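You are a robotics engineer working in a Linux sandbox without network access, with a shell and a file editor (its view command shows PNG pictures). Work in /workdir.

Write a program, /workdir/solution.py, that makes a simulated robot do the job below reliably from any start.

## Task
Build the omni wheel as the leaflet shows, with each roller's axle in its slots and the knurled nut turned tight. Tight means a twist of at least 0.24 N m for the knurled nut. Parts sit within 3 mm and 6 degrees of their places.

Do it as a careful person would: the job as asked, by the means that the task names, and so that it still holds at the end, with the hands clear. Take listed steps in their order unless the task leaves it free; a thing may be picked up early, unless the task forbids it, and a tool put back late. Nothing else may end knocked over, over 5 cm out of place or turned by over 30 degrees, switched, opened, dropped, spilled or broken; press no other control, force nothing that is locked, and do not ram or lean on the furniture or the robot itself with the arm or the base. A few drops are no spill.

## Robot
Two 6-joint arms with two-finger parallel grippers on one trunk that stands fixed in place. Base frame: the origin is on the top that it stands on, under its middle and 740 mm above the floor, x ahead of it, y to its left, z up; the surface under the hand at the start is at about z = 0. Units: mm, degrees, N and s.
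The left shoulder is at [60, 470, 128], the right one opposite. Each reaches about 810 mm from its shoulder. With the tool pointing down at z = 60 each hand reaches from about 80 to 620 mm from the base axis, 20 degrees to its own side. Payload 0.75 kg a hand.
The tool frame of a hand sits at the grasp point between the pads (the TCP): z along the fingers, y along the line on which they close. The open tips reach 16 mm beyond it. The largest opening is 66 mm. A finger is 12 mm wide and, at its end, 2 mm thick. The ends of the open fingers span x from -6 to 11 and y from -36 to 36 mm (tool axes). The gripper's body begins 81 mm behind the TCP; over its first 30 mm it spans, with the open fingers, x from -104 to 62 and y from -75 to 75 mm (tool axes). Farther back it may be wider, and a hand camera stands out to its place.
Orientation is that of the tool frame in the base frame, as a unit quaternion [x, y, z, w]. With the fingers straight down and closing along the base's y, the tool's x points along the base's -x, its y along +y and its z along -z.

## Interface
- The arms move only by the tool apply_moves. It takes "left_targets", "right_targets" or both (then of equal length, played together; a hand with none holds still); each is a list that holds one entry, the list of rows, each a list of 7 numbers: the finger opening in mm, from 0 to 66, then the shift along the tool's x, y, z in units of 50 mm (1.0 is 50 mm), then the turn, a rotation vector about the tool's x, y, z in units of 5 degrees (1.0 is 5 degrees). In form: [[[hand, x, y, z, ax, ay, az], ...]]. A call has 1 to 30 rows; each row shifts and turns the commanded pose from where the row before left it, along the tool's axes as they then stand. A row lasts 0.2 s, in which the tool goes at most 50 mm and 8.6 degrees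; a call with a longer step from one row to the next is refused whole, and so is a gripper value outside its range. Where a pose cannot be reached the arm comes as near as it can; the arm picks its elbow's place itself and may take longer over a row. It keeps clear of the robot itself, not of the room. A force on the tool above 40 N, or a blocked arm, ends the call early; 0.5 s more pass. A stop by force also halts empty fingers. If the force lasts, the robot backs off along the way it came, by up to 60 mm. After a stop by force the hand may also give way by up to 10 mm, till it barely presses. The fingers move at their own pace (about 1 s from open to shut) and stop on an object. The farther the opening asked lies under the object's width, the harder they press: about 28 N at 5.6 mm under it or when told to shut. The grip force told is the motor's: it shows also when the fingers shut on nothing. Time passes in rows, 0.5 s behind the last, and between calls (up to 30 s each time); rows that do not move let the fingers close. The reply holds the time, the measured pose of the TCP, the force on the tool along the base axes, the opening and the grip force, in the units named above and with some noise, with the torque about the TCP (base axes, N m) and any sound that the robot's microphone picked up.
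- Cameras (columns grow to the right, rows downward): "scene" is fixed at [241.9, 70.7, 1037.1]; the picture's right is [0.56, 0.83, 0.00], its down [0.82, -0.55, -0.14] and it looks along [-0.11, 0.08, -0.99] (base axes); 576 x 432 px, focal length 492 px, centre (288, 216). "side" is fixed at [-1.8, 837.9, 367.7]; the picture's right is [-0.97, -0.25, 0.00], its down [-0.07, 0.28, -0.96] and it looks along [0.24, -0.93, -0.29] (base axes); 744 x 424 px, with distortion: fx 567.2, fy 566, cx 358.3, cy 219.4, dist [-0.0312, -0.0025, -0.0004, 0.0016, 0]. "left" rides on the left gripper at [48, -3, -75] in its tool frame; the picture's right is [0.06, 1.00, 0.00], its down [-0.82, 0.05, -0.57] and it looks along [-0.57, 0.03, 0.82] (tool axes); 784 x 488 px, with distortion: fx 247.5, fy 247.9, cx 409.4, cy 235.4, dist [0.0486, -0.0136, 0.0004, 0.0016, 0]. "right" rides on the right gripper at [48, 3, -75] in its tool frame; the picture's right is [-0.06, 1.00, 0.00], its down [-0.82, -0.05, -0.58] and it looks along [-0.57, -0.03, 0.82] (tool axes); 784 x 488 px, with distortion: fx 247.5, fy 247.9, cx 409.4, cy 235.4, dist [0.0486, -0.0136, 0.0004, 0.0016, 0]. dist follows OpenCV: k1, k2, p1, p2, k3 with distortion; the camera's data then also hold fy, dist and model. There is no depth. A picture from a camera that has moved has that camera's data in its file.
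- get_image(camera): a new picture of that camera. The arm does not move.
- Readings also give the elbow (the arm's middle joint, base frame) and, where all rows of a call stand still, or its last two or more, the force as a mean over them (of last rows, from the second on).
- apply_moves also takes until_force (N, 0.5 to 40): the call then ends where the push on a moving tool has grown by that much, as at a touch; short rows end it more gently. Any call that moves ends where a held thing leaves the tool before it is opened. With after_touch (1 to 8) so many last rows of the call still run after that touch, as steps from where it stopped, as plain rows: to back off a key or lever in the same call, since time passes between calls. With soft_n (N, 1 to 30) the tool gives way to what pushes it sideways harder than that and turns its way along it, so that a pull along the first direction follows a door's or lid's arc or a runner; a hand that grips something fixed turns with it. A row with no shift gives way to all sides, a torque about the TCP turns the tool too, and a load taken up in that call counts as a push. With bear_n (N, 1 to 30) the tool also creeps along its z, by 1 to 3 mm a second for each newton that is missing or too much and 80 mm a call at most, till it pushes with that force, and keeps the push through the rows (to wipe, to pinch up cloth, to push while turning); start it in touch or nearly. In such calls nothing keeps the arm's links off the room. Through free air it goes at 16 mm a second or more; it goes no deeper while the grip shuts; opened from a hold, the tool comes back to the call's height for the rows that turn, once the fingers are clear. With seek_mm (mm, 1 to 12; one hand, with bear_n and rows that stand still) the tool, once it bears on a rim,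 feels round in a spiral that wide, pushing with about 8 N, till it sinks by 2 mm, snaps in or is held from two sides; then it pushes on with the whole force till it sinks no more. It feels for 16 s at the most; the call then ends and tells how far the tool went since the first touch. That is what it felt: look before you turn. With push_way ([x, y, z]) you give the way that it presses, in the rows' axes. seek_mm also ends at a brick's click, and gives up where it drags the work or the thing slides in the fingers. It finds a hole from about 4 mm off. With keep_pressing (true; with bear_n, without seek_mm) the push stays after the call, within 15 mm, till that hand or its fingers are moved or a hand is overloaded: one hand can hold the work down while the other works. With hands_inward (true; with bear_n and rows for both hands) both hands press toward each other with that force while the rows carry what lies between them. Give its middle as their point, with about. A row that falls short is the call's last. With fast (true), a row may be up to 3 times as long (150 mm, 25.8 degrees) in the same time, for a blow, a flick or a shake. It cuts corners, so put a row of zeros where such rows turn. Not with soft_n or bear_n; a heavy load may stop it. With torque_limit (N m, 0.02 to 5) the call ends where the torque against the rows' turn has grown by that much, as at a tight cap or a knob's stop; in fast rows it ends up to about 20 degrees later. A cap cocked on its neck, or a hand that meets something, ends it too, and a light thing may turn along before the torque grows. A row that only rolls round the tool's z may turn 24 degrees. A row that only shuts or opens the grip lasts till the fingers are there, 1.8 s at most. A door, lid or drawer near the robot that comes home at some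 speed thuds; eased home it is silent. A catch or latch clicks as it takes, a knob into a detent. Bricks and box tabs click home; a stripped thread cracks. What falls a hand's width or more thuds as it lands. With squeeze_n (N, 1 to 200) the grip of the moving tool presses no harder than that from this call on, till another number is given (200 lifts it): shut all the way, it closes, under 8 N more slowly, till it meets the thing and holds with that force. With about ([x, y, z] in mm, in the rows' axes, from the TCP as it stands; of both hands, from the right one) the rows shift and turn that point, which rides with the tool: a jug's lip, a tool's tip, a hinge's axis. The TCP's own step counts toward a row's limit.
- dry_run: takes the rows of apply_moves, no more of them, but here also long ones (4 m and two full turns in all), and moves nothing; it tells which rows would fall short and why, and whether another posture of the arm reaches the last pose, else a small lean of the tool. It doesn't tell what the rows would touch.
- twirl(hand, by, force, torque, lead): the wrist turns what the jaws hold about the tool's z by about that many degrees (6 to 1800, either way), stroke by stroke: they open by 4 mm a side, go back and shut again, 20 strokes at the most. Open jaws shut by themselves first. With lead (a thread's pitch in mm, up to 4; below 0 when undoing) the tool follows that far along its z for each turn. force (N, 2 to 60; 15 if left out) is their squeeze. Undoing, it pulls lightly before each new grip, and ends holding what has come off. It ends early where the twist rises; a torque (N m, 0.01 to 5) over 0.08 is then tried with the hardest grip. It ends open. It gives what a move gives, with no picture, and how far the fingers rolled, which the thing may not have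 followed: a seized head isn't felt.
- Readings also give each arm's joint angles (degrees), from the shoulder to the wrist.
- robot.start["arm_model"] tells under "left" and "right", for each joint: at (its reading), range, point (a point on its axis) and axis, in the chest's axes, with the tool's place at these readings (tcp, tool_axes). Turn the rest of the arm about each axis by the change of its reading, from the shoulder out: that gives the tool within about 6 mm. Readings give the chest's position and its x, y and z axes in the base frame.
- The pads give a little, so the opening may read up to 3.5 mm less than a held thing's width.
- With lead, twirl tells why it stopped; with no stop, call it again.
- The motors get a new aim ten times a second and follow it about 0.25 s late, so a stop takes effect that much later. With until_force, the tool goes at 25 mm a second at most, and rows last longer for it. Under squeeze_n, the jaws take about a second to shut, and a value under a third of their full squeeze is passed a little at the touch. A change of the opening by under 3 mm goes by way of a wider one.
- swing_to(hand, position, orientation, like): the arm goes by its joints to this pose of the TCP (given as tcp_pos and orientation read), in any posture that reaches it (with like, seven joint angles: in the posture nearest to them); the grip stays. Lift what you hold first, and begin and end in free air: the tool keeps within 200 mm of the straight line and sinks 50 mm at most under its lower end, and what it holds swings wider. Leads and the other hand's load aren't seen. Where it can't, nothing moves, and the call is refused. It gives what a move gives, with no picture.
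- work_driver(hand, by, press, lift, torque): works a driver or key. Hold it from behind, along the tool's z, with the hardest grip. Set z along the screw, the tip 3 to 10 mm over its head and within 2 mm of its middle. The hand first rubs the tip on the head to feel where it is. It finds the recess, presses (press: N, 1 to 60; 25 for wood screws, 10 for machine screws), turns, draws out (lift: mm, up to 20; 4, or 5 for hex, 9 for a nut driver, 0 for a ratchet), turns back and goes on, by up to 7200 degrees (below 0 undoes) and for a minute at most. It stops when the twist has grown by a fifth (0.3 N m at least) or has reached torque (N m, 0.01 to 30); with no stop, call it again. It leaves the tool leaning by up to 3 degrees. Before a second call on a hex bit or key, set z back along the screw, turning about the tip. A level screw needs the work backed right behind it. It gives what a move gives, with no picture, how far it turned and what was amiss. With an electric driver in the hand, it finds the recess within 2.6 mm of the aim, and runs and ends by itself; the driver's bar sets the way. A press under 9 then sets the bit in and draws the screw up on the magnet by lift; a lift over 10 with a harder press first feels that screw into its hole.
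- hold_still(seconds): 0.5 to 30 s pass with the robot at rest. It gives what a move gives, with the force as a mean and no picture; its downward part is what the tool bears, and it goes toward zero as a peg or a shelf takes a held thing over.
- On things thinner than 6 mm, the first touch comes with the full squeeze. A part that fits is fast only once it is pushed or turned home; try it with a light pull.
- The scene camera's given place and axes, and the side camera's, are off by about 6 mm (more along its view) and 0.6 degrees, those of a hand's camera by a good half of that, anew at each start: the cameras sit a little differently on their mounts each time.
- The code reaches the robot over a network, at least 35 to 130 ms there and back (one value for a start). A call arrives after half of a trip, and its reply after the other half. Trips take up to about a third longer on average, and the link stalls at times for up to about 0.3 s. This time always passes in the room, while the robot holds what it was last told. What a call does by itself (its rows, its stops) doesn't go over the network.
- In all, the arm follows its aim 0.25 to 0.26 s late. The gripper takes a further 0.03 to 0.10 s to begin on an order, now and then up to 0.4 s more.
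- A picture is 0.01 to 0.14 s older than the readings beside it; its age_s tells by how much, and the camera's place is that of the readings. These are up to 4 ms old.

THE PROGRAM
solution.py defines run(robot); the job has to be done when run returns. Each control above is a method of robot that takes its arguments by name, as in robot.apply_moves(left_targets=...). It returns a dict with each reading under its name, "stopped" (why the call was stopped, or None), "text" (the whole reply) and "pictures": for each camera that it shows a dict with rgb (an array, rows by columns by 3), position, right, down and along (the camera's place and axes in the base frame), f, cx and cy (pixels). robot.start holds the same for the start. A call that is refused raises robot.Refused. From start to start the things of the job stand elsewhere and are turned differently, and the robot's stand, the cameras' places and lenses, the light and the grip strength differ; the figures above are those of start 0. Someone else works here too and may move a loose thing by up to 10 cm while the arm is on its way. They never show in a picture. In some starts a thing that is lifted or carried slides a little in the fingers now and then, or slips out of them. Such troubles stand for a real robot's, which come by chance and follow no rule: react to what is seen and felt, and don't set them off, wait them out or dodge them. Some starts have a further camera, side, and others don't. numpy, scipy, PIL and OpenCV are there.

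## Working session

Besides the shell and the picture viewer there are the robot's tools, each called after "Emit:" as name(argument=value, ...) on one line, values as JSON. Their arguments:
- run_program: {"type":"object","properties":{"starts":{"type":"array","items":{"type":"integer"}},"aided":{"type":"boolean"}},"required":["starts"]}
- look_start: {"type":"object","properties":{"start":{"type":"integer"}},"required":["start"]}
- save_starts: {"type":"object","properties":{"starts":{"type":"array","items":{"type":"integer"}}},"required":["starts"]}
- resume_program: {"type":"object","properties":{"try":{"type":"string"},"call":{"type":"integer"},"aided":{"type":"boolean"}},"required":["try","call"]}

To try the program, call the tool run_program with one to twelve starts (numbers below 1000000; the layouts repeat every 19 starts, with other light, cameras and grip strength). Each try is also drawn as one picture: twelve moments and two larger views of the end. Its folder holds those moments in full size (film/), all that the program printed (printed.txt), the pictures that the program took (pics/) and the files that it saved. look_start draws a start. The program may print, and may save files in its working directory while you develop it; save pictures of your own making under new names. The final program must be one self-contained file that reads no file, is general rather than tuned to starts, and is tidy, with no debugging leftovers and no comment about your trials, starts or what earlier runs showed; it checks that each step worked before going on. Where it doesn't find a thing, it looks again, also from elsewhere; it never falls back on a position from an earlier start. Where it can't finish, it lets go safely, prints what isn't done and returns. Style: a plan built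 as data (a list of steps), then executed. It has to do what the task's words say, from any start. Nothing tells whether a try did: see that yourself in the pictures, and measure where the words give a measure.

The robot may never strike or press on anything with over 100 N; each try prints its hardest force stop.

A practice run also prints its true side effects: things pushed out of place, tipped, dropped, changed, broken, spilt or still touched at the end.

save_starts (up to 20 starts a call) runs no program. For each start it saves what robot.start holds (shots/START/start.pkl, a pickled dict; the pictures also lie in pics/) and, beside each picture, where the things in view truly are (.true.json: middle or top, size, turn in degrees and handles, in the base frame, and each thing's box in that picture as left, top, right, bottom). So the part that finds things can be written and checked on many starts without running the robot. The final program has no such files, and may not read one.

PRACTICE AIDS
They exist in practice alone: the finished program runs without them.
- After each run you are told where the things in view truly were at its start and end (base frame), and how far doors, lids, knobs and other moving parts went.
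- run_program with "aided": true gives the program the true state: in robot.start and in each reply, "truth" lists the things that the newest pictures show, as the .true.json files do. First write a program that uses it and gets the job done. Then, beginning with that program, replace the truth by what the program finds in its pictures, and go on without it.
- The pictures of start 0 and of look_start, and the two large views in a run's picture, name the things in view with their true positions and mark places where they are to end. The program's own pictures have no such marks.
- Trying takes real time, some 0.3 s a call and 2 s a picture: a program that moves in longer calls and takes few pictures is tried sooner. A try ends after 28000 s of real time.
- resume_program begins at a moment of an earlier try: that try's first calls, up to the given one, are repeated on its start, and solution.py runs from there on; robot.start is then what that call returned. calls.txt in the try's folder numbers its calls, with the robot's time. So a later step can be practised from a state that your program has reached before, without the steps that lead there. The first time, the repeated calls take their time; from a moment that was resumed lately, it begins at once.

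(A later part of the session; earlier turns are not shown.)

Emit:
run_program(starts=[4,7,13,16,18,12], aided=true)

```text
start 4: the program ran to its end; ended at 158 s after 119 calls; force stops 0; side effects: none; picture: runs/006_start4/film.png
truly, at the start (base frame, mm): lower hub middle [323.0, 7.0, 23.0], turned 22.0 degrees; roller middle [93.0, 149.0, 12.0], turned 86.0 degrees; roller middle [336.0, 121.0, 12.0], turned -11.0 degrees; roller middle [191.0, 48.0, 12.0], turned 12.0 degrees; roller middle [345.0, 355.0, 12.0], turned 32.0 degrees; roller middle [203.0, 359.0, 12.0], turned -53.0 degrees; roller middle [424.0, 209.0, 12.0], turned -71.0 degrees; upper hub middle [310.0, -191.0, 10.0], turned -37.0 degrees; knurled nut middle [313.0, -312.0, 8.0], turned 82.0 degrees; roller holder middle [305.0, 230.0, 10.0], turned -90.0 degrees; leaflet middle [587.0, 16.0, 133.0], turned -85.0 degrees; parts bin middle [590.0, 500.0, 63.0], turned -90.0 degrees
truly, at the end (base frame, mm): lower hub middle [323.0, 7.0, 23.0], turned 22.0 degrees; roller middle [93.0, 149.0, 12.0], turned 86.0 degrees; roller middle [336.0, 121.0, 12.0], turned -11.0 degrees; roller middle [191.0, 48.0, 12.0], turned 12.0 degrees; roller middle [345.0, 355.0, 12.0], turned 32.0 degrees; roller middle [203.0, 359.0, 12.0], turned -53.0 degrees; roller middle [424.0, 209.0, 12.0], turned -71.0 degrees; upper hub middle [310.0, -191.0, 10.0], turned -37.0 degrees; knurled nut middle [313.0, -312.0, 8.0], turned 82.0 degrees; roller holder middle [305.0, 230.0, 10.0], turned -90.0 degrees
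left lower hub -10.0 130 [-0.84 -0.16  1.4  -0.27 -0.14  0.25] False 7 [-0.33 -0.14 -0.3 ] [ 0.18 -0.13  0.45  0.52 -0.02  0.2 ] [-0.23 -1.93  0.17 -0.3  -0.49 -0.2 ]
left lower hub -70.0 130 [-2.07  0.42 -1.8  -0.14 -0.27  0.13] True 1 [-0.26  0.12 -0.3 ] [ 0.18 -0.13  0.67  0.64 -0.02  0.2 ] [-0.23 -2.03  0.17 -0.3  -0.45 -0.13]
left lower hub -130.0 130 [-0.29  0.12  1.1   0.14  0.04 -0.08] True 0 [-0.29  0.12  1.1 ] [ 0.18 -0.13  0.78  0.64 -0.02  0.2 ] [-0.23 -2.17  0.17 -0.3  -0.52 -0.2 ]
left lower hub -70.0 75 [-0.84  0.55 -1.8  -0.15 -0.28 -0.09] True 5 [ 0.26 -0.12  0.7 ] [ 0.17 -0.05  0.73  0.58 -0.02  0.2 ] [-0.26 -2.17  0.16  0.2  -0.49 -0.2 ]
left lower hub -70.0 100 [ 0.13 -0.16 -2.6  -0.21 -0.06 -0.2 ] False 7 [2.24 0.32 1.84] [-0.02  0.15  0.58  0.85 -0.19  0.2 ] [-0.4  -2.15 -0.03  0.53 -0.7  -0.55]
right lower hub 10.0 130 [ 0.01  0.51 -2.6  -0.03 -0.04  0.03] True 7 [-0.13  0.18  0.6 ] [ 0.17  0.23  0.75  0.31 -0.2   0.2 ] [-0.23 -2.07  0.17 -0.3  -0.53 -0.2 ]
right lower hub 70.0 130 [-0.52 -0.56 -1.3  -0.1  -0.09  0.15] False 7 [ 0.47 -0.17  2.9 ] [ 0.19  0.25  1.    0.16 -0.4   0.2 ] [-0.19 -2.01  0.28  0.05 -0.44 -0.25]
right lower hub 130.0 130 [ 0.36  0.04  0.2  -0.11  0.14  0.28] True 0 [0.36 0.04 0.2 ] [ 0.19  0.25  1.13  0.22 -0.4   0.2 ] [-0.19 -2.1   0.28  0.05 -0.59 -0.44]
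right lower hub 70.0 75 [ 0.65 -0.56  0.1   0.04  0.37  0.09] False 8 [-0.19  0.07 -0.2 ] [ 0.2   0.12  0.93  0.22 -0.4   0.33] [-0.16 -2.29  0.54  0.05 -0.69 -0.26]
right lower hub 70.0 100 [ 2.57  0.31 -0.72  0.11  0.05  0.1 ] True 2 [ 0.03 -0.03  0.73] [0.2  0.7  0.93 0.5  0.26 0.33] [-0.21 -2.29 -0.5   0.05 -0.47 -0.65]
right upper hub 10.0 130 [ 2.15 -0.13  1.3  -0.25  0.31  0.11] False 9 [-0.01 -0.51 -0.  ] [ 0.05  0.9   0.4   0.5  -0.03  0.08] [-0.15 -1.87 -0.25 -0.45 -0.33 -0.39]
right upper hub 70.0 130 [-0.93  1.83 -0.2  -0.41 -0.26 -0.25] False 7 [ 0.27 -0.42  0.2 ] [ 0.05  0.92  0.49  0.15 -0.03 -0.08] [-0.21 -1.87 -0.19 -0.22 -0.29 -0.15]
right upper hub 130.0 130 [-0.46  0.4   1.2   0.03 -0.01 -0.01] True 2 [-0.17 -0.27 -0.5 ] [ 0.05  0.93  0.31  0.15  0.1  -0.08] [-0.27 -1.87 -0.32 -0.29 -0.1  -0.2 ]
right upper hub 70.0 75 [ 0.33  0.31 -0.3  -0.03  0.31 -0.15] False 8 [ 0.24 -0.51 -0.3 ] [ 0.11  0.92  0.4   0.01 -0.14 -0.05] [-0.11 -1.15 -0.15 -0.31 -0.27 -0.2 ]
right upper hub 70.0 100 [-0.29  0.23  0.21  0.19  0.25 -0.37] True 0 [-0.29  0.23  0.21] [-0.06  0.86  0.5   0.38 -0.14 -0.05] [-0.11 -1.15 -0.15 -0.31 -0.35 -0.37]

start 7: the program ran to its end; ended at 156 s after 122 calls; force stops 0; side effects: none; picture: runs/006_start7/film.png
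truly, at the start (base frame, mm): lower hub middle [334.0, 14.0, 23.0], turned -90.0 degrees; roller middle [421.0, 121.0, 12.0], turned 95.0 degrees; roller middle [161.0, 31.0, 12.0], turned -75.0 degrees; roller middle [444.0, 264.0, 12.0], turned -62.0 degrees; roller middle [104.0, 210.0, 12.0], turned -49.0 degrees; roller middle [232.0, 36.0, 12.0], turned 55.0 degrees; roller middle [311.0, 372.0, 12.0], turned 151.0 degrees; upper hub middle [381.0, -200.0, 10.0], turned -175.0 degrees; knurled nut middle [224.0, -337.0, 8.0], turned -48.0 degrees; leaflet middle [582.0, -14.0, 133.0], turned -90.0 degrees; roller holder middle [305.0, 230.0, 10.0], turned -90.0 degrees; parts bin middle [590.0, 500.0, 63.0], turned -90.0 degrees
truly, at the end (base frame, mm): lower hub middle [334.0, 14.0, 23.0], turned -90.0 degrees; roller middle [421.0, 121.0, 12.0], turned 95.0 degrees; roller middle [161.0, 31.0, 12.0], turned -75.0 degrees; roller middle [444.0, 264.0, 12.0], turned -62.0 degrees; roller middle [104.0, 210.0, 12.0], turned -49.0 degrees; roller middle [232.0, 36.0, 12.0], turned 55.0 degrees; roller middle [311.0, 372.0, 12.0], turned 151.0 degrees; upper hub middle [381.0, -200.0, 10.0], turned -175.0 degrees; knurled nut middle [224.0, -337.0, 8.0], turned -48.0 degrees; roller holder middle [305.0, 230.0, 10.0], turned -90.0 degrees; parts bin middle [590.0, 500.0, 63.0], turned -90.0 degrees
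left lower hub -10.0 130 [-1.    0.08  3.7  -0.41  0.09  0.09] False 7 [-0.1   1.14  0.4 ] [ 0.19  0.15  0.44  0.39 -0.1   0.27] [-0.19 -2.2  -0.18  0.13 -0.35 -0.2 ]
left lower hub -70.0 130 [-0.1   0.28 -0.6  -0.06  0.2  -0.09] True 0 [-0.1   0.28 -0.6 ] [ 0.19  0.15  0.82  0.46 -0.1   0.27] [-0.19 -2.36 -0.18  0.13 -0.69 -0.27]
left lower hub -130.0 130 [-0.43  0.1   3.3   0.15  0.04  0.04] True 2 [ 0.09 -0.21  0.4 ] [ 0.19 -0.    0.65  0.46 -0.09  0.27] [-0.19 -2.36 -0.24  0.13 -0.47 -0.27]
left lower hub -70.0 75 [-0.02 -0.22 -1.8  -0.08 -0.   -0.03] False 7 [ 1.09 -0.35  1.1 ] [ 0.17  0.05  0.7   0.51 -0.2   0.27] [-0.28 -2.38  0.16  0.27 -0.66 -0.27]
left lower hub -70.0 100 [ 0.32 -0.05 -0.43 -0.24 -0.22  0.05] True 0 [ 0.32 -0.05 -0.43] [ 0.12  0.23  0.7   0.68 -0.2   0.27] [-0.28 -2.38  0.16  0.27 -0.35 -0.38]
right lower hub 10.0 130 [-0.84  0.16 -3.3  -0.04 -0.4  -0.09] False 7 [1.36 0.34 0.  ] [ 0.2   0.48  0.79  0.14 -0.08  0.2 ] [-0.13 -2.04 -0.15 -0.31 -0.5  -0.14]
right lower hub 70.0 130 [ 0.5  -0.39 -1.9   0.3  -0.05  0.1 ] False 7 [ 0.3  -0.64  0.1 ] [ 0.21  0.52  0.28  0.16 -0.18  0.2 ] [-0.12 -1.81  0.1  -0.11 -0.51 -0.22]
right lower hub 130.0 130 [-0.65 -1.72 -2.7   0.47 -0.17 -0.19] True 5 [ 0.21 -0.09  0.2 ] [ 0.21  0.61  0.72  0.38 -0.14  0.12] [-0.12 -1.89  0.11 -0.11 -0.67 -0.22]
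right lower hub 70.0 75 [-0.67 -0.08 -2.    0.24 -0.14  0.02] False 6 [-0.04  0.76  2.  ] [ 0.2   0.63  0.71  0.25 -0.12  0.25] [-0.12 -1.89  0.01  0.01 -0.52 -0.22]
right lower hub 70.0 100 [ 1.42 -1.02  0.01  0.19 -0.12  0.28] False 7 [ 0.28 -0.09  0.86] [0.15 0.84 0.22 0.48 0.05 0.06] [-0.17 -1.89 -0.21 -0.04 -0.21 -0.43]
right upper hub 10.0 130 [ 0.27  0.76 -1.5  -0.65  0.19 -0.09] True 1 [ 0.26  0.25 -1.  ] [0.29 1.03 0.28 0.48 0.05 0.51] [-0.17 -1.89 -0.21 -0.52 -0.29 -0.43]
right upper hub 70.0 130 [-0.02  0.54  0.3  -0.07  0.09 -0.52] False 7 [0.17 0.47 0.  ] [0.28 1.01 0.28 0.48 0.2  0.25] [-0.02 -1.47 -0.49 -0.61 -0.34 -0.01]
right upper hub 130.0 130 [-1.92 -0.83 -0.5   0.23 -0.6   0.11] False 7 [ 0.55 -0.19 -0.1 ] [ 0.3   1.02  0.42 -0.14  0.23  0.51] [-0.02 -1.47 -0.46 -0.6  -0.53  0.03]
right upper hub 70.0 75 [-0.69  0.15  1.    0.03 -0.23  0.15] True 5 [-0.06  0.13 -0.5 ] [ 0.23  1.01  0.43 -0.21  0.21  0.49] [-0.02 -1.43 -0.46 -0.4  -0.54  0.03]
right upper hub 70.0 100 [-0.38  0.55 -0.07 -0.11 -0.15 -0.05] True 1 [-0.35  0.14  0.13] [ 0.22  1.04  0.39 -0.38  0.21  0.56] [-0.02 -1.43 -0.41 -0.44 -0.51  0.18]

start 13: the program ran to its end; ended at 154 s after 125 calls; force stops 0; side effects: none; picture: runs/006_start13/film.png
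truly, at the start (base frame, mm): lower hub middle [305.0, 20.0, 23.0], turned -78.0 degrees; roller middle [512.0, 216.0, 12.0], turned 179.0 degrees; roller middle [190.0, 205.0, 12.0], turned -32.0 degrees; roller middle [339.0, 126.0, 12.0], turned -99.0 degrees; roller middle [182.0, -1.0, 12.0], turned -75.0 degrees; roller middle [202.0, 324.0, 12.0], turned 80.0 degrees; roller middle [432.0, 200.0, 12.0], turned 90.0 degrees; upper hub middle [309.0, -155.0, 10.0], turned -174.0 degrees; knurled nut middle [389.0, -297.0, 8.0], turned 173.0 degrees; roller holder middle [305.0, 230.0, 10.0], turned -90.0 degrees; leaflet middle [572.0, -45.0, 133.0], turned -94.0 degrees
truly, at the end (base frame, mm): lower hub middle [305.0, 20.0, 23.0], turned -78.0 degrees; roller middle [512.0, 216.0, 12.0], turned 179.0 degrees; roller middle [190.0, 205.0, 12.0], turned -32.0 degrees; roller middle [339.0, 126.0, 12.0], turned -99.0 degrees; roller middle [182.0, -1.0, 12.0], turned -75.0 degrees; roller middle [202.0, 324.0, 12.0], turned 80.0 degrees; roller middle [432.0, 200.0, 12.0], turned 90.0 degrees; upper hub middle [309.0, -155.0, 10.0], turned -174.0 degrees; knurled nut middle [389.0, -297.0, 8.0], turned 173.0 degrees; roller holder middle [305.0, 230.0, 10.0], turned -90.0 degrees; parts bin middle [590.0, 500.0, 63.0], turned -90.0 degrees
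left lower hub -10.0 130 [-0.21  0.54  0.   -0.17  0.02  0.02] False 6 [-1.06  0.9   0.5 ] [0.18 0.31 0.42 0.46 0.17 0.2 ] [-0.18 -2.   -0.33 -0.03 -0.33 -0.2 ]
left lower hub -70.0 130 [ 0.31  0.32 -0.4  -0.12 -0.21  0.13] False 6 [-0.17  0.47 -3.  ] [0.18 0.46 0.28 0.65 0.19 0.2 ] [-0.18 -1.94 -0.03  0.04 -0.12 -0.2 ]
left lower hub -130.0 130 [ 1.   -0.05 -2.   -0.    0.3  -0.04] False 6 [-0.01 -0.64  1.9 ] [0.13 0.49 0.28 0.49 0.15 0.2 ] [-0.19 -1.94 -0.48  0.21 -0.18 -0.25]
left lower hub -70.0 75 [ 0.9   0.75  0.4   0.13  0.22 -0.02] True 1 [ 0.03 -0.09  0.7 ] [0.14 0.46 0.27 0.49 0.15 0.29] [-0.19 -1.94 -0.48  0.33 -0.23 -0.25]
left lower hub -70.0 100 [ 0.04  0.84 -1.5  -0.12  0.04  0.12] True 1 [-0.28 -0.19 -0.96] [0.06 0.64 0.3  0.82 0.15 0.29] [-0.19 -1.94 -0.48  0.33 -0.45 -0.25]
right lower hub 10.0 130 [-0.36  0.34  0.2   0.17  0.14 -0.02] False 7 [-0.34 -0.36 -2.6 ] [ 0.16  0.34  0.9   0.29 -0.29  0.2 ] [-0.17 -2.27  0.24 -0.3  -0.8  -0.18]
right lower hub 70.0 130 [-0.91  0.12  0.4   0.2  -0.1  -0.11] True 6 [ 0.35  0.09 -0.5 ] [ 0.1   0.32  1.43  0.35 -0.42  0.2 ] [-0.18 -2.39  0.24 -0.08 -0.87 -0.18]
right lower hub 130.0 130 [ 0.6   0.37  2.1   0.07  0.07 -0.02] True 1 [ 0.01  0.14 -0.  ] [ 0.1   0.4   1.01  0.42 -0.32  0.2 ] [-0.18 -2.18  0.09 -0.08 -0.45 -0.18]
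right lower hub 70.0 75 [1.02 0.16 1.3  0.07 0.33 0.01] False 8 [ 0.38 -0.14  0.2 ] [ 0.08  0.24  0.91  0.24 -0.37  0.2 ] [-0.19 -2.28  0.54 -0.01 -0.66 -0.27]
right lower hub 70.0 100 [ 1.87 -0.27 -0.47  0.1   0.14 -0.1 ] False 7 [-0.45  0.43  0.48] [ 0.08  0.58  0.76  0.24 -0.26  0.2 ] [-0.19 -2.26 -0.    0.16 -0.61 -0.27]
right upper hub 10.0 130 [ 2.09 -0.34 -0.1  -0.16  0.14  0.23] False 8 [ 0.74 -0.17 -3.6 ] [ 0.19  0.65  0.37  0.24 -0.08  0.23] [-0.18 -1.42 -0.12 -0.19 -0.55 -0.35]
right upper hub 70.0 130 [-0.52 -0.56 -1.1   0.19 -0.24 -0.11] True 4 [ 0.15 -0.16 -0.2 ] [ 0.06  0.82  0.35  0.01 -0.08  0.01] [-0.17 -1.42 -0.21 -0.04 -0.47 -0.16]
right upper hub 130.0 130 [-0.48 -0.67 -0.5   0.18 -0.16 -0.03] True 1 [-0.36 -0.04  0.3 ] [ 0.07  0.83  0.39  0.01 -0.04  0.01] [-0.17 -1.42 -0.21 -0.19 -0.38 -0.16]
right upper hub 70.0 75 [ 1.43  0.12 -0.6  -0.12  0.1   0.16] True 5 [-0.19  0.07 -0.1 ] [ 0.03  0.9   0.27  0.18 -0.03 -0.1 ] [-0.32 -1.44 -0.37 -0.18 -0.4  -0.16]
right upper hub 70.0 100 [ 0.5  -0.27 -0.82  0.24 -0.15  0.25] True 2 [-0.11  0.38 -0.7 ] [ 0.02  1.14  0.09  0.13 -0.14  0.03] [-0.32 -1.44 -0.41 -0.17 -0.23 -0.19]

start 16: the program ran to its end; ended at 175 s after 133 calls; force stops 0; side effects: none; picture: runs/006_start16/film.png
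truly, at the start (base frame, mm): lower hub middle [285.0, 11.0, 23.0], turned -90.0 degrees; roller middle [169.0, 84.0, 12.0], turned -90.0 degrees; roller middle [107.0, 183.0, 12.0], turned -17.0 degrees; roller middle [396.0, 322.0, 12.0], turned 74.0 degrees; roller middle [189.0, 315.0, 12.0], turned 155.0 degrees; roller middle [449.0, 51.0, 12.0], turned 138.0 degrees; roller middle [307.0, 143.0, 12.0], turned -1.0 degrees; upper hub middle [337.0, -158.0, 10.0], turned -170.0 degrees; knurled nut middle [150.0, -277.0, 8.0], turned -153.0 degrees; roller holder middle [305.0, 230.0, 10.0], turned -90.0 degrees; leaflet middle [606.0, 47.0, 133.0], turned -92.0 degrees; parts bin middle [590.0, 500.0, 63.0], turned -90.0 degrees
truly, at the end (base frame, mm): lower hub middle [285.0, 11.0, 23.0], turned -90.0 degrees; roller middle [169.0, 84.0, 12.0], turned -90.0 degrees; roller middle [107.0, 183.0, 12.0], turned -17.0 degrees; roller middle [396.0, 322.0, 12.0], turned 74.0 degrees; roller middle [189.0, 315.0, 12.0], turned 155.0 degrees; roller middle [449.0, 51.0, 12.0], turned 138.0 degrees; roller middle [307.0, 143.0, 12.0], turned -1.0 degrees; upper hub middle [337.0, -158.0, 10.0], turned -170.0 degrees; knurled nut middle [150.0, -277.0, 8.0], turned -153.0 degrees; roller holder middle [305.0, 230.0, 10.0], turned -90.0 degrees
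left lower hub -10.0 130 [-0.61  0.01 -1.   -0.47  0.09 -0.18] False 8 [1.54 0.64 0.6 ] [0.08 0.21 0.84 0.49 0.16 0.19] [-0.23 -2.19 -0.22  0.07 -0.87 -0.51]
left lower hub -70.0 130 [-0.49  0.46 -0.4  -0.22 -0.27 -0.07] False 8 [ 0.22 -0.03  1.  ] [ 0.12  0.21  0.54  0.4  -0.27  0.11] [-0.23 -2.17  0.24  0.07 -0.4  -0.51]
left lower hub -130.0 130 [-0.09  0.21 -3.5  -0.2   0.01  0.33] False 7 [ 0.82 -1.21  2.4 ] [ 0.12  0.33  0.51  0.54 -0.26  0.1 ] [-0.25 -2.17  0.09  0.07 -0.49 -0.51]
left lower hub -70.0 75 [-0.33 -0.55 -0.    0.04  0.22  0.14] True 5 [-0.35  0.09  0.3 ] [ 0.05  0.29  0.71  0.39 -0.24  0.16] [-0.16 -2.09 -0.03  0.19 -0.8  -0.52]
left lower hub -70.0 100 [ 0.66  0.23  0.82 -0.14 -0.21  0.17] False 6 [0.42 0.55 0.17] [ 0.06  0.45  0.42  0.73 -0.1   0.16] [-0.18 -2.09 -0.25  0.21 -0.27 -0.67]
right lower hub 10.0 130 [ 0.46  0.28  0.4  -0.21 -0.15 -0.19] False 7 [-1.    1.04 -4.7 ] [ 0.15  0.67  0.2   0.39 -0.02  0.29] [-0.2  -1.81  0.1  -0.01 -0.42 -0.44]
right lower hub 70.0 130 [-1.19 -0.63 -0.9   0.2  -0.15 -0.24] False 8 [-0.73 -0.26  2.5 ] [ 0.14  0.86  0.28  0.25 -0.02  0.31] [-0.21 -1.87 -0.32  0.11 -0.23 -0.44]
right lower hub 130.0 130 [-0.21  0.09 -0.6   0.04  0.09 -0.39] True 0 [-0.21  0.09 -0.6 ] [ 0.1   0.86  0.36  0.25 -0.02  0.31] [-0.21 -1.87 -0.32  0.11 -0.32 -0.44]
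right lower hub 70.0 75 [ 0.47 -0.17 -0.    0.13 -0.11  0.13] True 2 [ 0.   0.  -1.1] [ 0.1   0.86  0.23  0.39 -0.1   0.2 ] [-0.21 -1.86 -0.26  0.11 -0.12 -0.27]
right lower hub 70.0 100 [-0.49 -0.25 -0.78 -0.06 -0.09 -0.2 ] True 2 [-0.27 -0.28 -0.43] [ 0.13  0.9   0.25  0.45 -0.1   0.14] [-0.21 -1.86 -0.21  0.17 -0.14 -0.27]
right upper hub 10.0 130 [ 0.45  0.89 -1.   -0.49  0.29  0.08] False 6 [0.52 1.11 0.  ] [0.37 0.96 0.25 0.03 0.31 0.35] [-0.04 -1.86 -0.39 -0.21 -0.08 -0.27]
right upper hub 70.0 130 [-0.79  1.03 -0.6  -0.07 -0.12  0.11] False 6 [ 0.99 -0.79  0.2 ] [ 0.25  0.97  0.35 -0.06  0.35  0.28] [-0.09 -1.86 -0.39 -0.14 -0.24 -0.06]
right upper hub 130.0 130 [-0.28 -0.76  0.3   0.13  0.05 -0.08] True 3 [-0.35  0.1  -0.1 ] [ 0.25  0.99  0.3  -0.07  0.28  0.28] [-0.12 -1.56 -0.48 -0.14 -0.02 -0.06]
right upper hub 70.0 75 [-0.37  0.45 -1.1  -0.19  0.51  0.12] False 8 [0.57 0.11 0.3 ] [ 0.19  0.95  0.32 -0.07  0.26  0.28] [-0.11 -1.3  -0.35 -0.25 -0.16 -0.06]
right upper hub 70.0 100 [ 0.02  1.26 -0.97 -0.18 -0.18 -0.28] False 7 [1.07 0.1  0.35] [ 0.11  0.87  0.24 -0.11  0.05  0.31] [-0.08 -1.2  -0.26 -0.33 -0.43 -0.06]

start 18: the program ran to its end; ended at 170 s after 130 calls; force stops 0; side effects: none; picture: runs/006_start18/film.png
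truly, at the start (base frame, mm): lower hub middle [260.0, 36.0, 23.0], turned -21.0 degrees; roller middle [389.0, 90.0, 12.0], turned 82.0 degrees; roller middle [103.0, 198.0, 12.0], turned -25.0 degrees; roller middle [338.0, 360.0, 12.0], turned 119.0 degrees; roller middle [269.0, 363.0, 12.0], turned 158.0 degrees; roller middle [95.0, 43.0, 12.0], turned 105.0 degrees; roller middle [402.0, 202.0, 12.0], turned -97.0 degrees; upper hub middle [316.0, -171.0, 10.0], turned 42.0 degrees; knurled nut middle [165.0, -254.0, 8.0], turned 0.0 degrees; roller holder middle [305.0, 230.0, 10.0], turned -90.0 degrees; leaflet middle [574.0, 5.0, 133.0], turned -97.0 degrees
truly, at the end (base frame, mm): lower hub middle [260.0, 36.0, 23.0], turned -21.0 degrees; roller middle [389.0, 90.0, 12.0], turned 82.0 degrees; roller middle [103.0, 198.0, 12.0], turned -25.0 degrees; roller middle [338.0, 360.0, 12.0], turned 119.0 degrees; roller middle [269.0, 363.0, 12.0], turned 158.0 degrees; roller middle [95.0, 43.0, 12.0], turned 105.0 degrees; roller middle [402.0, 202.0, 12.0], turned -97.0 degrees; upper hub middle [316.0, -171.0, 10.0], turned 42.0 degrees; knurled nut middle [165.0, -254.0, 8.0], turned 0.0 degrees; roller holder middle [305.0, 230.0, 10.0], turned -90.0 degrees
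left lower hub -10.0 130 [ 0.03 -0.41  0.6  -0.12 -0.17  0.01] False 7 [0.27 0.36 0.9 ] [ 0.15  0.29  0.48  0.59 -0.25  0.2 ] [-0.25 -1.99 -0.02 -0.01 -0.37 -0.37]
left lower hub -70.0 130 [-0.38  0.18 -3.6  -0.11 -0.09  0.2 ] False 7 [-0.39 -0.68  0.9 ] [ 0.09  0.26  0.69  0.58 -0.13  0.  ] [-0.26 -2.14 -0.15 -0.01 -0.53 -0.19]
left lower hub -130.0 130 [ 0.81 -0.28  2.2   0.17  0.18 -0.16] False 7 [ 0.15 -0.13 -0.3 ] [ 0.01  0.2   0.64  0.91 -0.18  0.04] [-0.21 -2.09 -0.    0.33 -0.46 -0.29]
left lower hub -70.0 75 [ 0.55  0.84 -0.2   0.03  0.13 -0.26] False 6 [ 1.02 -0.16  0.9 ] [0.07 0.21 0.49 0.91 0.13 0.04] [-0.27 -2.09 -0.14  0.32 -0.3  -0.29]
left lower hub -70.0 100 [ 0.78 -0.47 -1.77  0.23 -0.02 -0.32] True 6 [0.02 0.15 0.53] [-0.05  0.25  0.55  0.89  0.13  0.04] [-0.26 -1.97  0.    0.29 -0.64 -0.41]
right lower hub 10.0 130 [-0.72  0.08 -2.6  -0.43 -0.28  0.02] False 8 [-0.03 -2.14 -0.1 ] [ 0.2   0.46  0.72  0.23 -0.24  0.2 ] [-0.17 -2.03 -0.28 -0.   -0.57 -0.2 ]
right lower hub 70.0 130 [-0.43  0.27 -2.8   0.11 -0.49  0.21] True 4 [0.07 0.19 0.7 ] [ 0.21  0.49  0.69  0.31 -0.08  0.36] [-0.19 -1.86 -0.12 -0.08 -0.48 -0.41]
right lower hub 130.0 130 [ 0.18  0.41 -0.5   0.08 -0.05 -0.03] True 1 [-0.13  0.15 -1.  ] [ 0.21  0.62  0.44  0.31 -0.01  0.36] [-0.19 -1.68 -0.21 -0.08 -0.34 -0.41]
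right lower hub 70.0 75 [-0.06  0.13 -1.2   0.01  0.21  0.14] False 7 [-0.05  0.44 -1.1 ] [ 0.12  0.53  1.07  0.32 -0.11  0.46] [-0.13 -2.03 -0.13  0.01 -0.83 -0.46]
right lower hub 70.0 100 [ 0.16  0.9  -1.76 -0.2  -0.33  0.06] False 8 [-2.22  1.25 -1.21] [ 0.09  0.85  0.65  0.08 -0.08  0.09] [-0.18 -1.71 -0.44  0.19 -0.57 -0.2 ]
right upper hub 10.0 130 [ 0.92 -0.04  1.2  -0.46  0.35  0.06] True 2 [-0.21  0.06 -0.2 ] [0.16 0.91 0.4  0.08 0.13 0.43] [-0.18 -1.71 -0.64 -0.46 -0.37 -0.2 ]
right upper hub 70.0 130 [ 1.07 -0.28  0.3  -0.04 -0.15 -0.16] True 1 [ 0.22  0.03 -0.3 ] [0.3  1.05 0.15 0.08 0.02 0.31] [-0.18 -1.71 -0.59 -0.59 -0.19 -0.2 ]
right upper hub 130.0 130 [-1.31  0.47  0.   -0.11 -0.3  -0.07] False 7 [-1.04  1.08  0.7 ] [ 0.23  1.06  0.08 -0.15  0.15  0.4 ] [-0.1  -1.71 -0.59 -0.45 -0.23 -0.2 ]
right upper hub 70.0 75 [-0.91  0.44 -0.5  -0.15  0.14  0.05] False 8 [ 0.63 -0.02  1.  ] [ 0.27  0.98  0.19 -0.15  0.13  0.68] [-0.05 -1.07 -0.6  -0.52 -0.07 -0.2 ]
right upper hub 70.0 100 [ 1.58  2.37  0.28 -0.51  0.23 -0.28] True 1 [-0.21 -0.12  0.18] [ 0.23  0.98  0.03 -0.47  0.13  0.59] [ 0.04 -1.07 -0.55 -0.78 -0.35  0.21]

start 12: the program ran to its end; ended at 172 s after 118 calls; force stops 0; side effects: none; picture: runs/006_start12/film.png
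truly, at the start (base frame, mm): lower hub middle [252.0, 77.0, 23.0], turned -87.0 degrees; roller middle [104.0, 341.0, 12.0], turned 91.0 degrees; roller middle [368.0, 73.0, 12.0], turned -172.0 degrees; roller middle [360.0, 124.0, 12.0], turned -153.0 degrees; roller middle [125.0, 172.0, 12.0], turned -53.0 degrees; roller middle [172.0, 373.0, 12.0], turned -85.0 degrees; roller middle [494.0, 308.0, 12.0], turned 95.0 degrees; upper hub middle [257.0, -146.0, 10.0], turned 158.0 degrees; knurled nut middle [58.0, -265.0, 8.0], turned -12.0 degrees; leaflet middle [537.0, -10.0, 133.0], turned -95.0 degrees; roller holder middle [255.0, 280.0, 10.0], turned -90.0 degrees; parts bin middle [540.0, 550.0, 63.0], turned -90.0 degrees; tape measure middle [590.0, -390.0, 33.0], turned -65.0 degrees
truly, at the end (base frame, mm): lower hub middle [252.0, 77.0, 23.0], turned -87.0 degrees; roller middle [104.0, 341.0, 12.0], turned 91.0 degrees; roller middle [368.0, 73.0, 12.0], turned -172.0 degrees; roller middle [360.0, 124.0, 12.0], turned -153.0 degrees; roller middle [125.0, 172.0, 12.0], turned -53.0 degrees; roller middle [172.0, 373.0, 12.0], turned -85.0 degrees; roller middle [494.0, 308.0, 12.0], turned 95.0 degrees; upper hub middle [257.0, -146.0, 10.0], turned 158.0 degrees; knurled nut middle [58.0, -265.0, 8.0], turned -12.0 degrees; roller holder middle [255.0, 280.0, 10.0], turned -90.0 degrees; tape measure middle [590.0, -390.0, 33.0], turned -65.0 degrees; parts bin middle [540.0, 550.0, 63.0], turned -90.0 degrees; leaflet middle [537.0, -10.0, 133.0], turned -95.0 degrees
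left lower hub -10.0 130 [-1.26  0.32  0.6  -0.5   0.37  0.4 ] False 6 [ 0.01  0.61 -0.6 ] [ 0.34 -0.02  1.14  0.37  0.15  0.37] [-0.11 -2.31 -0.25 -0.22 -1.09 -0.23]
left lower hub -70.0 130 [0.05 0.44 1.1  0.03 0.29 0.4 ] False 8 [-0.14  0.38 -0.3 ] [ 0.28 -0.16  1.23  0.3  -0.27  0.53] [ 0.01 -2.32  0.22 -0.   -1.25 -0.23]
left lower hub -130.0 130 [0.68 0.34 1.5  0.13 0.16 0.23] True 7 [0.04 0.36 0.1 ] [ 0.25 -0.41  1.21  0.34 -0.43  0.59] [-0.06 -2.31  0.34  0.07 -1.2   0.03]
left lower hub -70.0 75 [-0.55  0.33 -1.6   0.13 -0.3  -0.32] True 1 [0.06 0.13 0.5 ] [ 0.39 -0.3   1.24  0.21 -0.43  0.59] [-0.06 -2.31  0.34 -0.06 -1.16  0.03]
left lower hub -70.0 100 [ 2.2  -0.98 -0.59  0.12  0.48  0.05] False 7 [-0.29 -0.32  0.11] [ 0.39 -0.16  1.14  0.25 -0.57  0.66] [ 0.17 -2.31  0.24 -0.12 -1.27  0.02]
left upper hub -70.0 100 [-5.29 -2.43 -8.72 -0.01 -0.78  0.29] False 12 [-1.9   0.66 -4.52] [ 0.29 -0.16  3.17  0.25 -0.99  0.71] [-0.07 -4.37  0.24  0.05 -2.15  0.02]
right lower hub 70.0 75 [-2.    2.11  2.3   0.49  0.51 -0.17] False 12 [-2.26  0.5  -1.5 ] [ 0.18  0.46  1.86  0.68 -0.27  0.2 ] [-0.52 -3.33  0.17  0.12 -1.25 -0.3 ]
right lower hub 70.0 100 [-0.32 -0.67  1.39  0.25 -0.18  0.36] False 10 [ 4.   -0.22  4.08] [ 0.18  0.18  1.44  1.09 -0.44  0.2 ] [-0.53 -2.48  0.12  0.54 -0.85 -0.96]
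right upper hub 10.0 130 [ 3.39 -1.94  0.3  -0.29 -0.01  0.57] False 8 [-0.7   0.49 -1.1 ] [-0.24  0.96  0.64  1.09 -0.07 -0.15] [-0.59 -2.48 -0.24  0.14 -0.32 -0.68]
right upper hub 70.0 130 [ 1.03  2.82  2.1  -0.32  0.09  0.07] False 10 [ 0.22  0.03 -0.3 ] [-0.53  0.88  0.34  0.53  0.12 -0.15] [-0.74 -1.64 -0.41  0.34 -0.21 -0.82]
right upper hub 130.0 130 [ 0.27 -0.16  0.4   0.21  0.15  0.27] True 0 [ 0.27 -0.16  0.4 ] [-0.53  0.92  0.23  0.68  0.12 -0.15] [-0.78 -1.64 -0.41  0.34 -0.03 -1.1 ]
right upper hub 70.0 75 [ 0.25 -1.37  0.1   0.14  0.21 -0.08] False 8 [ 0.53  0.87 -0.5 ] [-0.58  0.95  0.39  0.69  0.12 -0.15] [-0.78 -1.28 -0.41  0.56 -0.29 -1.03]
right upper hub 70.0 100 [1.16 0.16 0.22 0.3  0.46 0.12] True 1 [0.19 0.03 0.78] [-0.75  0.93  0.41  1.05  0.12 -0.15] [-0.77 -1.28 -0.41  0.56 -0.47 -1.23]
```

```bash
cd /workdir && ls -R src dev runs | head -100 && cat build.py
```

```text
dev:
base.py
fing.py
fit_lower.py
fit_roller.py
fit_upper.py
hand.py
leaf.py
lib.py
lower.pkl
mont.py
rect.py
t_calib.py
upper.pkl
vis0.py

runs:
002_start0
003_start0
004_start0
005_start4
006_start12
006_start13
006_start16
006_start18
006_start4
006_start7

runs/002_start0:
calls.txt
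film
film.png
log.pkl
pics
printed.txt
solution.py

runs/002_start0/film:
00_0s.png
01_0s.png
02_6s.png
03_6s.png
04_6s.png
05_11s.png
06_11s.png
07_16s.png
08_16s.png
09_16s.png
10_19s.png
11_19s.png

runs/002_start0/pics:
000_left.json
000_left.png
000_right.json
000_right.png
000_scene.json
000_scene.png
000_side.json
000_side.png
003_left.json
003_left.png
006_left.json
006_left.png
008_left.json
008_left.png
010_left.json
010_left.png
012_left.json
012_left.png
015_left.json
015_left.png
018_left.json
018_left.png
020_left.json
020_left.png
024_right.json
024_right.png
026_right.json
026_right.png

runs/003_start0:
calls.txt
film
film.png
fr.pkl
pics
printed.txt
solution.py

runs/003_start0/film:
00_0s.png
01_16s.png
02_27s.png
03_43s.png
04_54s.png
05_70s.png
06_81s.png
07_97s.png
08_109s.png
import sys, glob
parts = sorted(glob.glob('src/*.py'))
extra = sys.argv[1:]
if extra and extra[0].startswith('upto='):
    parts = [p for p in parts if p[4] <= extra[0][5]]; extra = extra[1:]
text = ''.join(open(p).read() for p in parts + extra)
open('solution.py', 'w').write(text.rstrip('\n') + '\n')
open('dev/lib.py', 'w').write(''.join(open(p).read() for p in sorted(glob.glob('src/*.py'))))
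```

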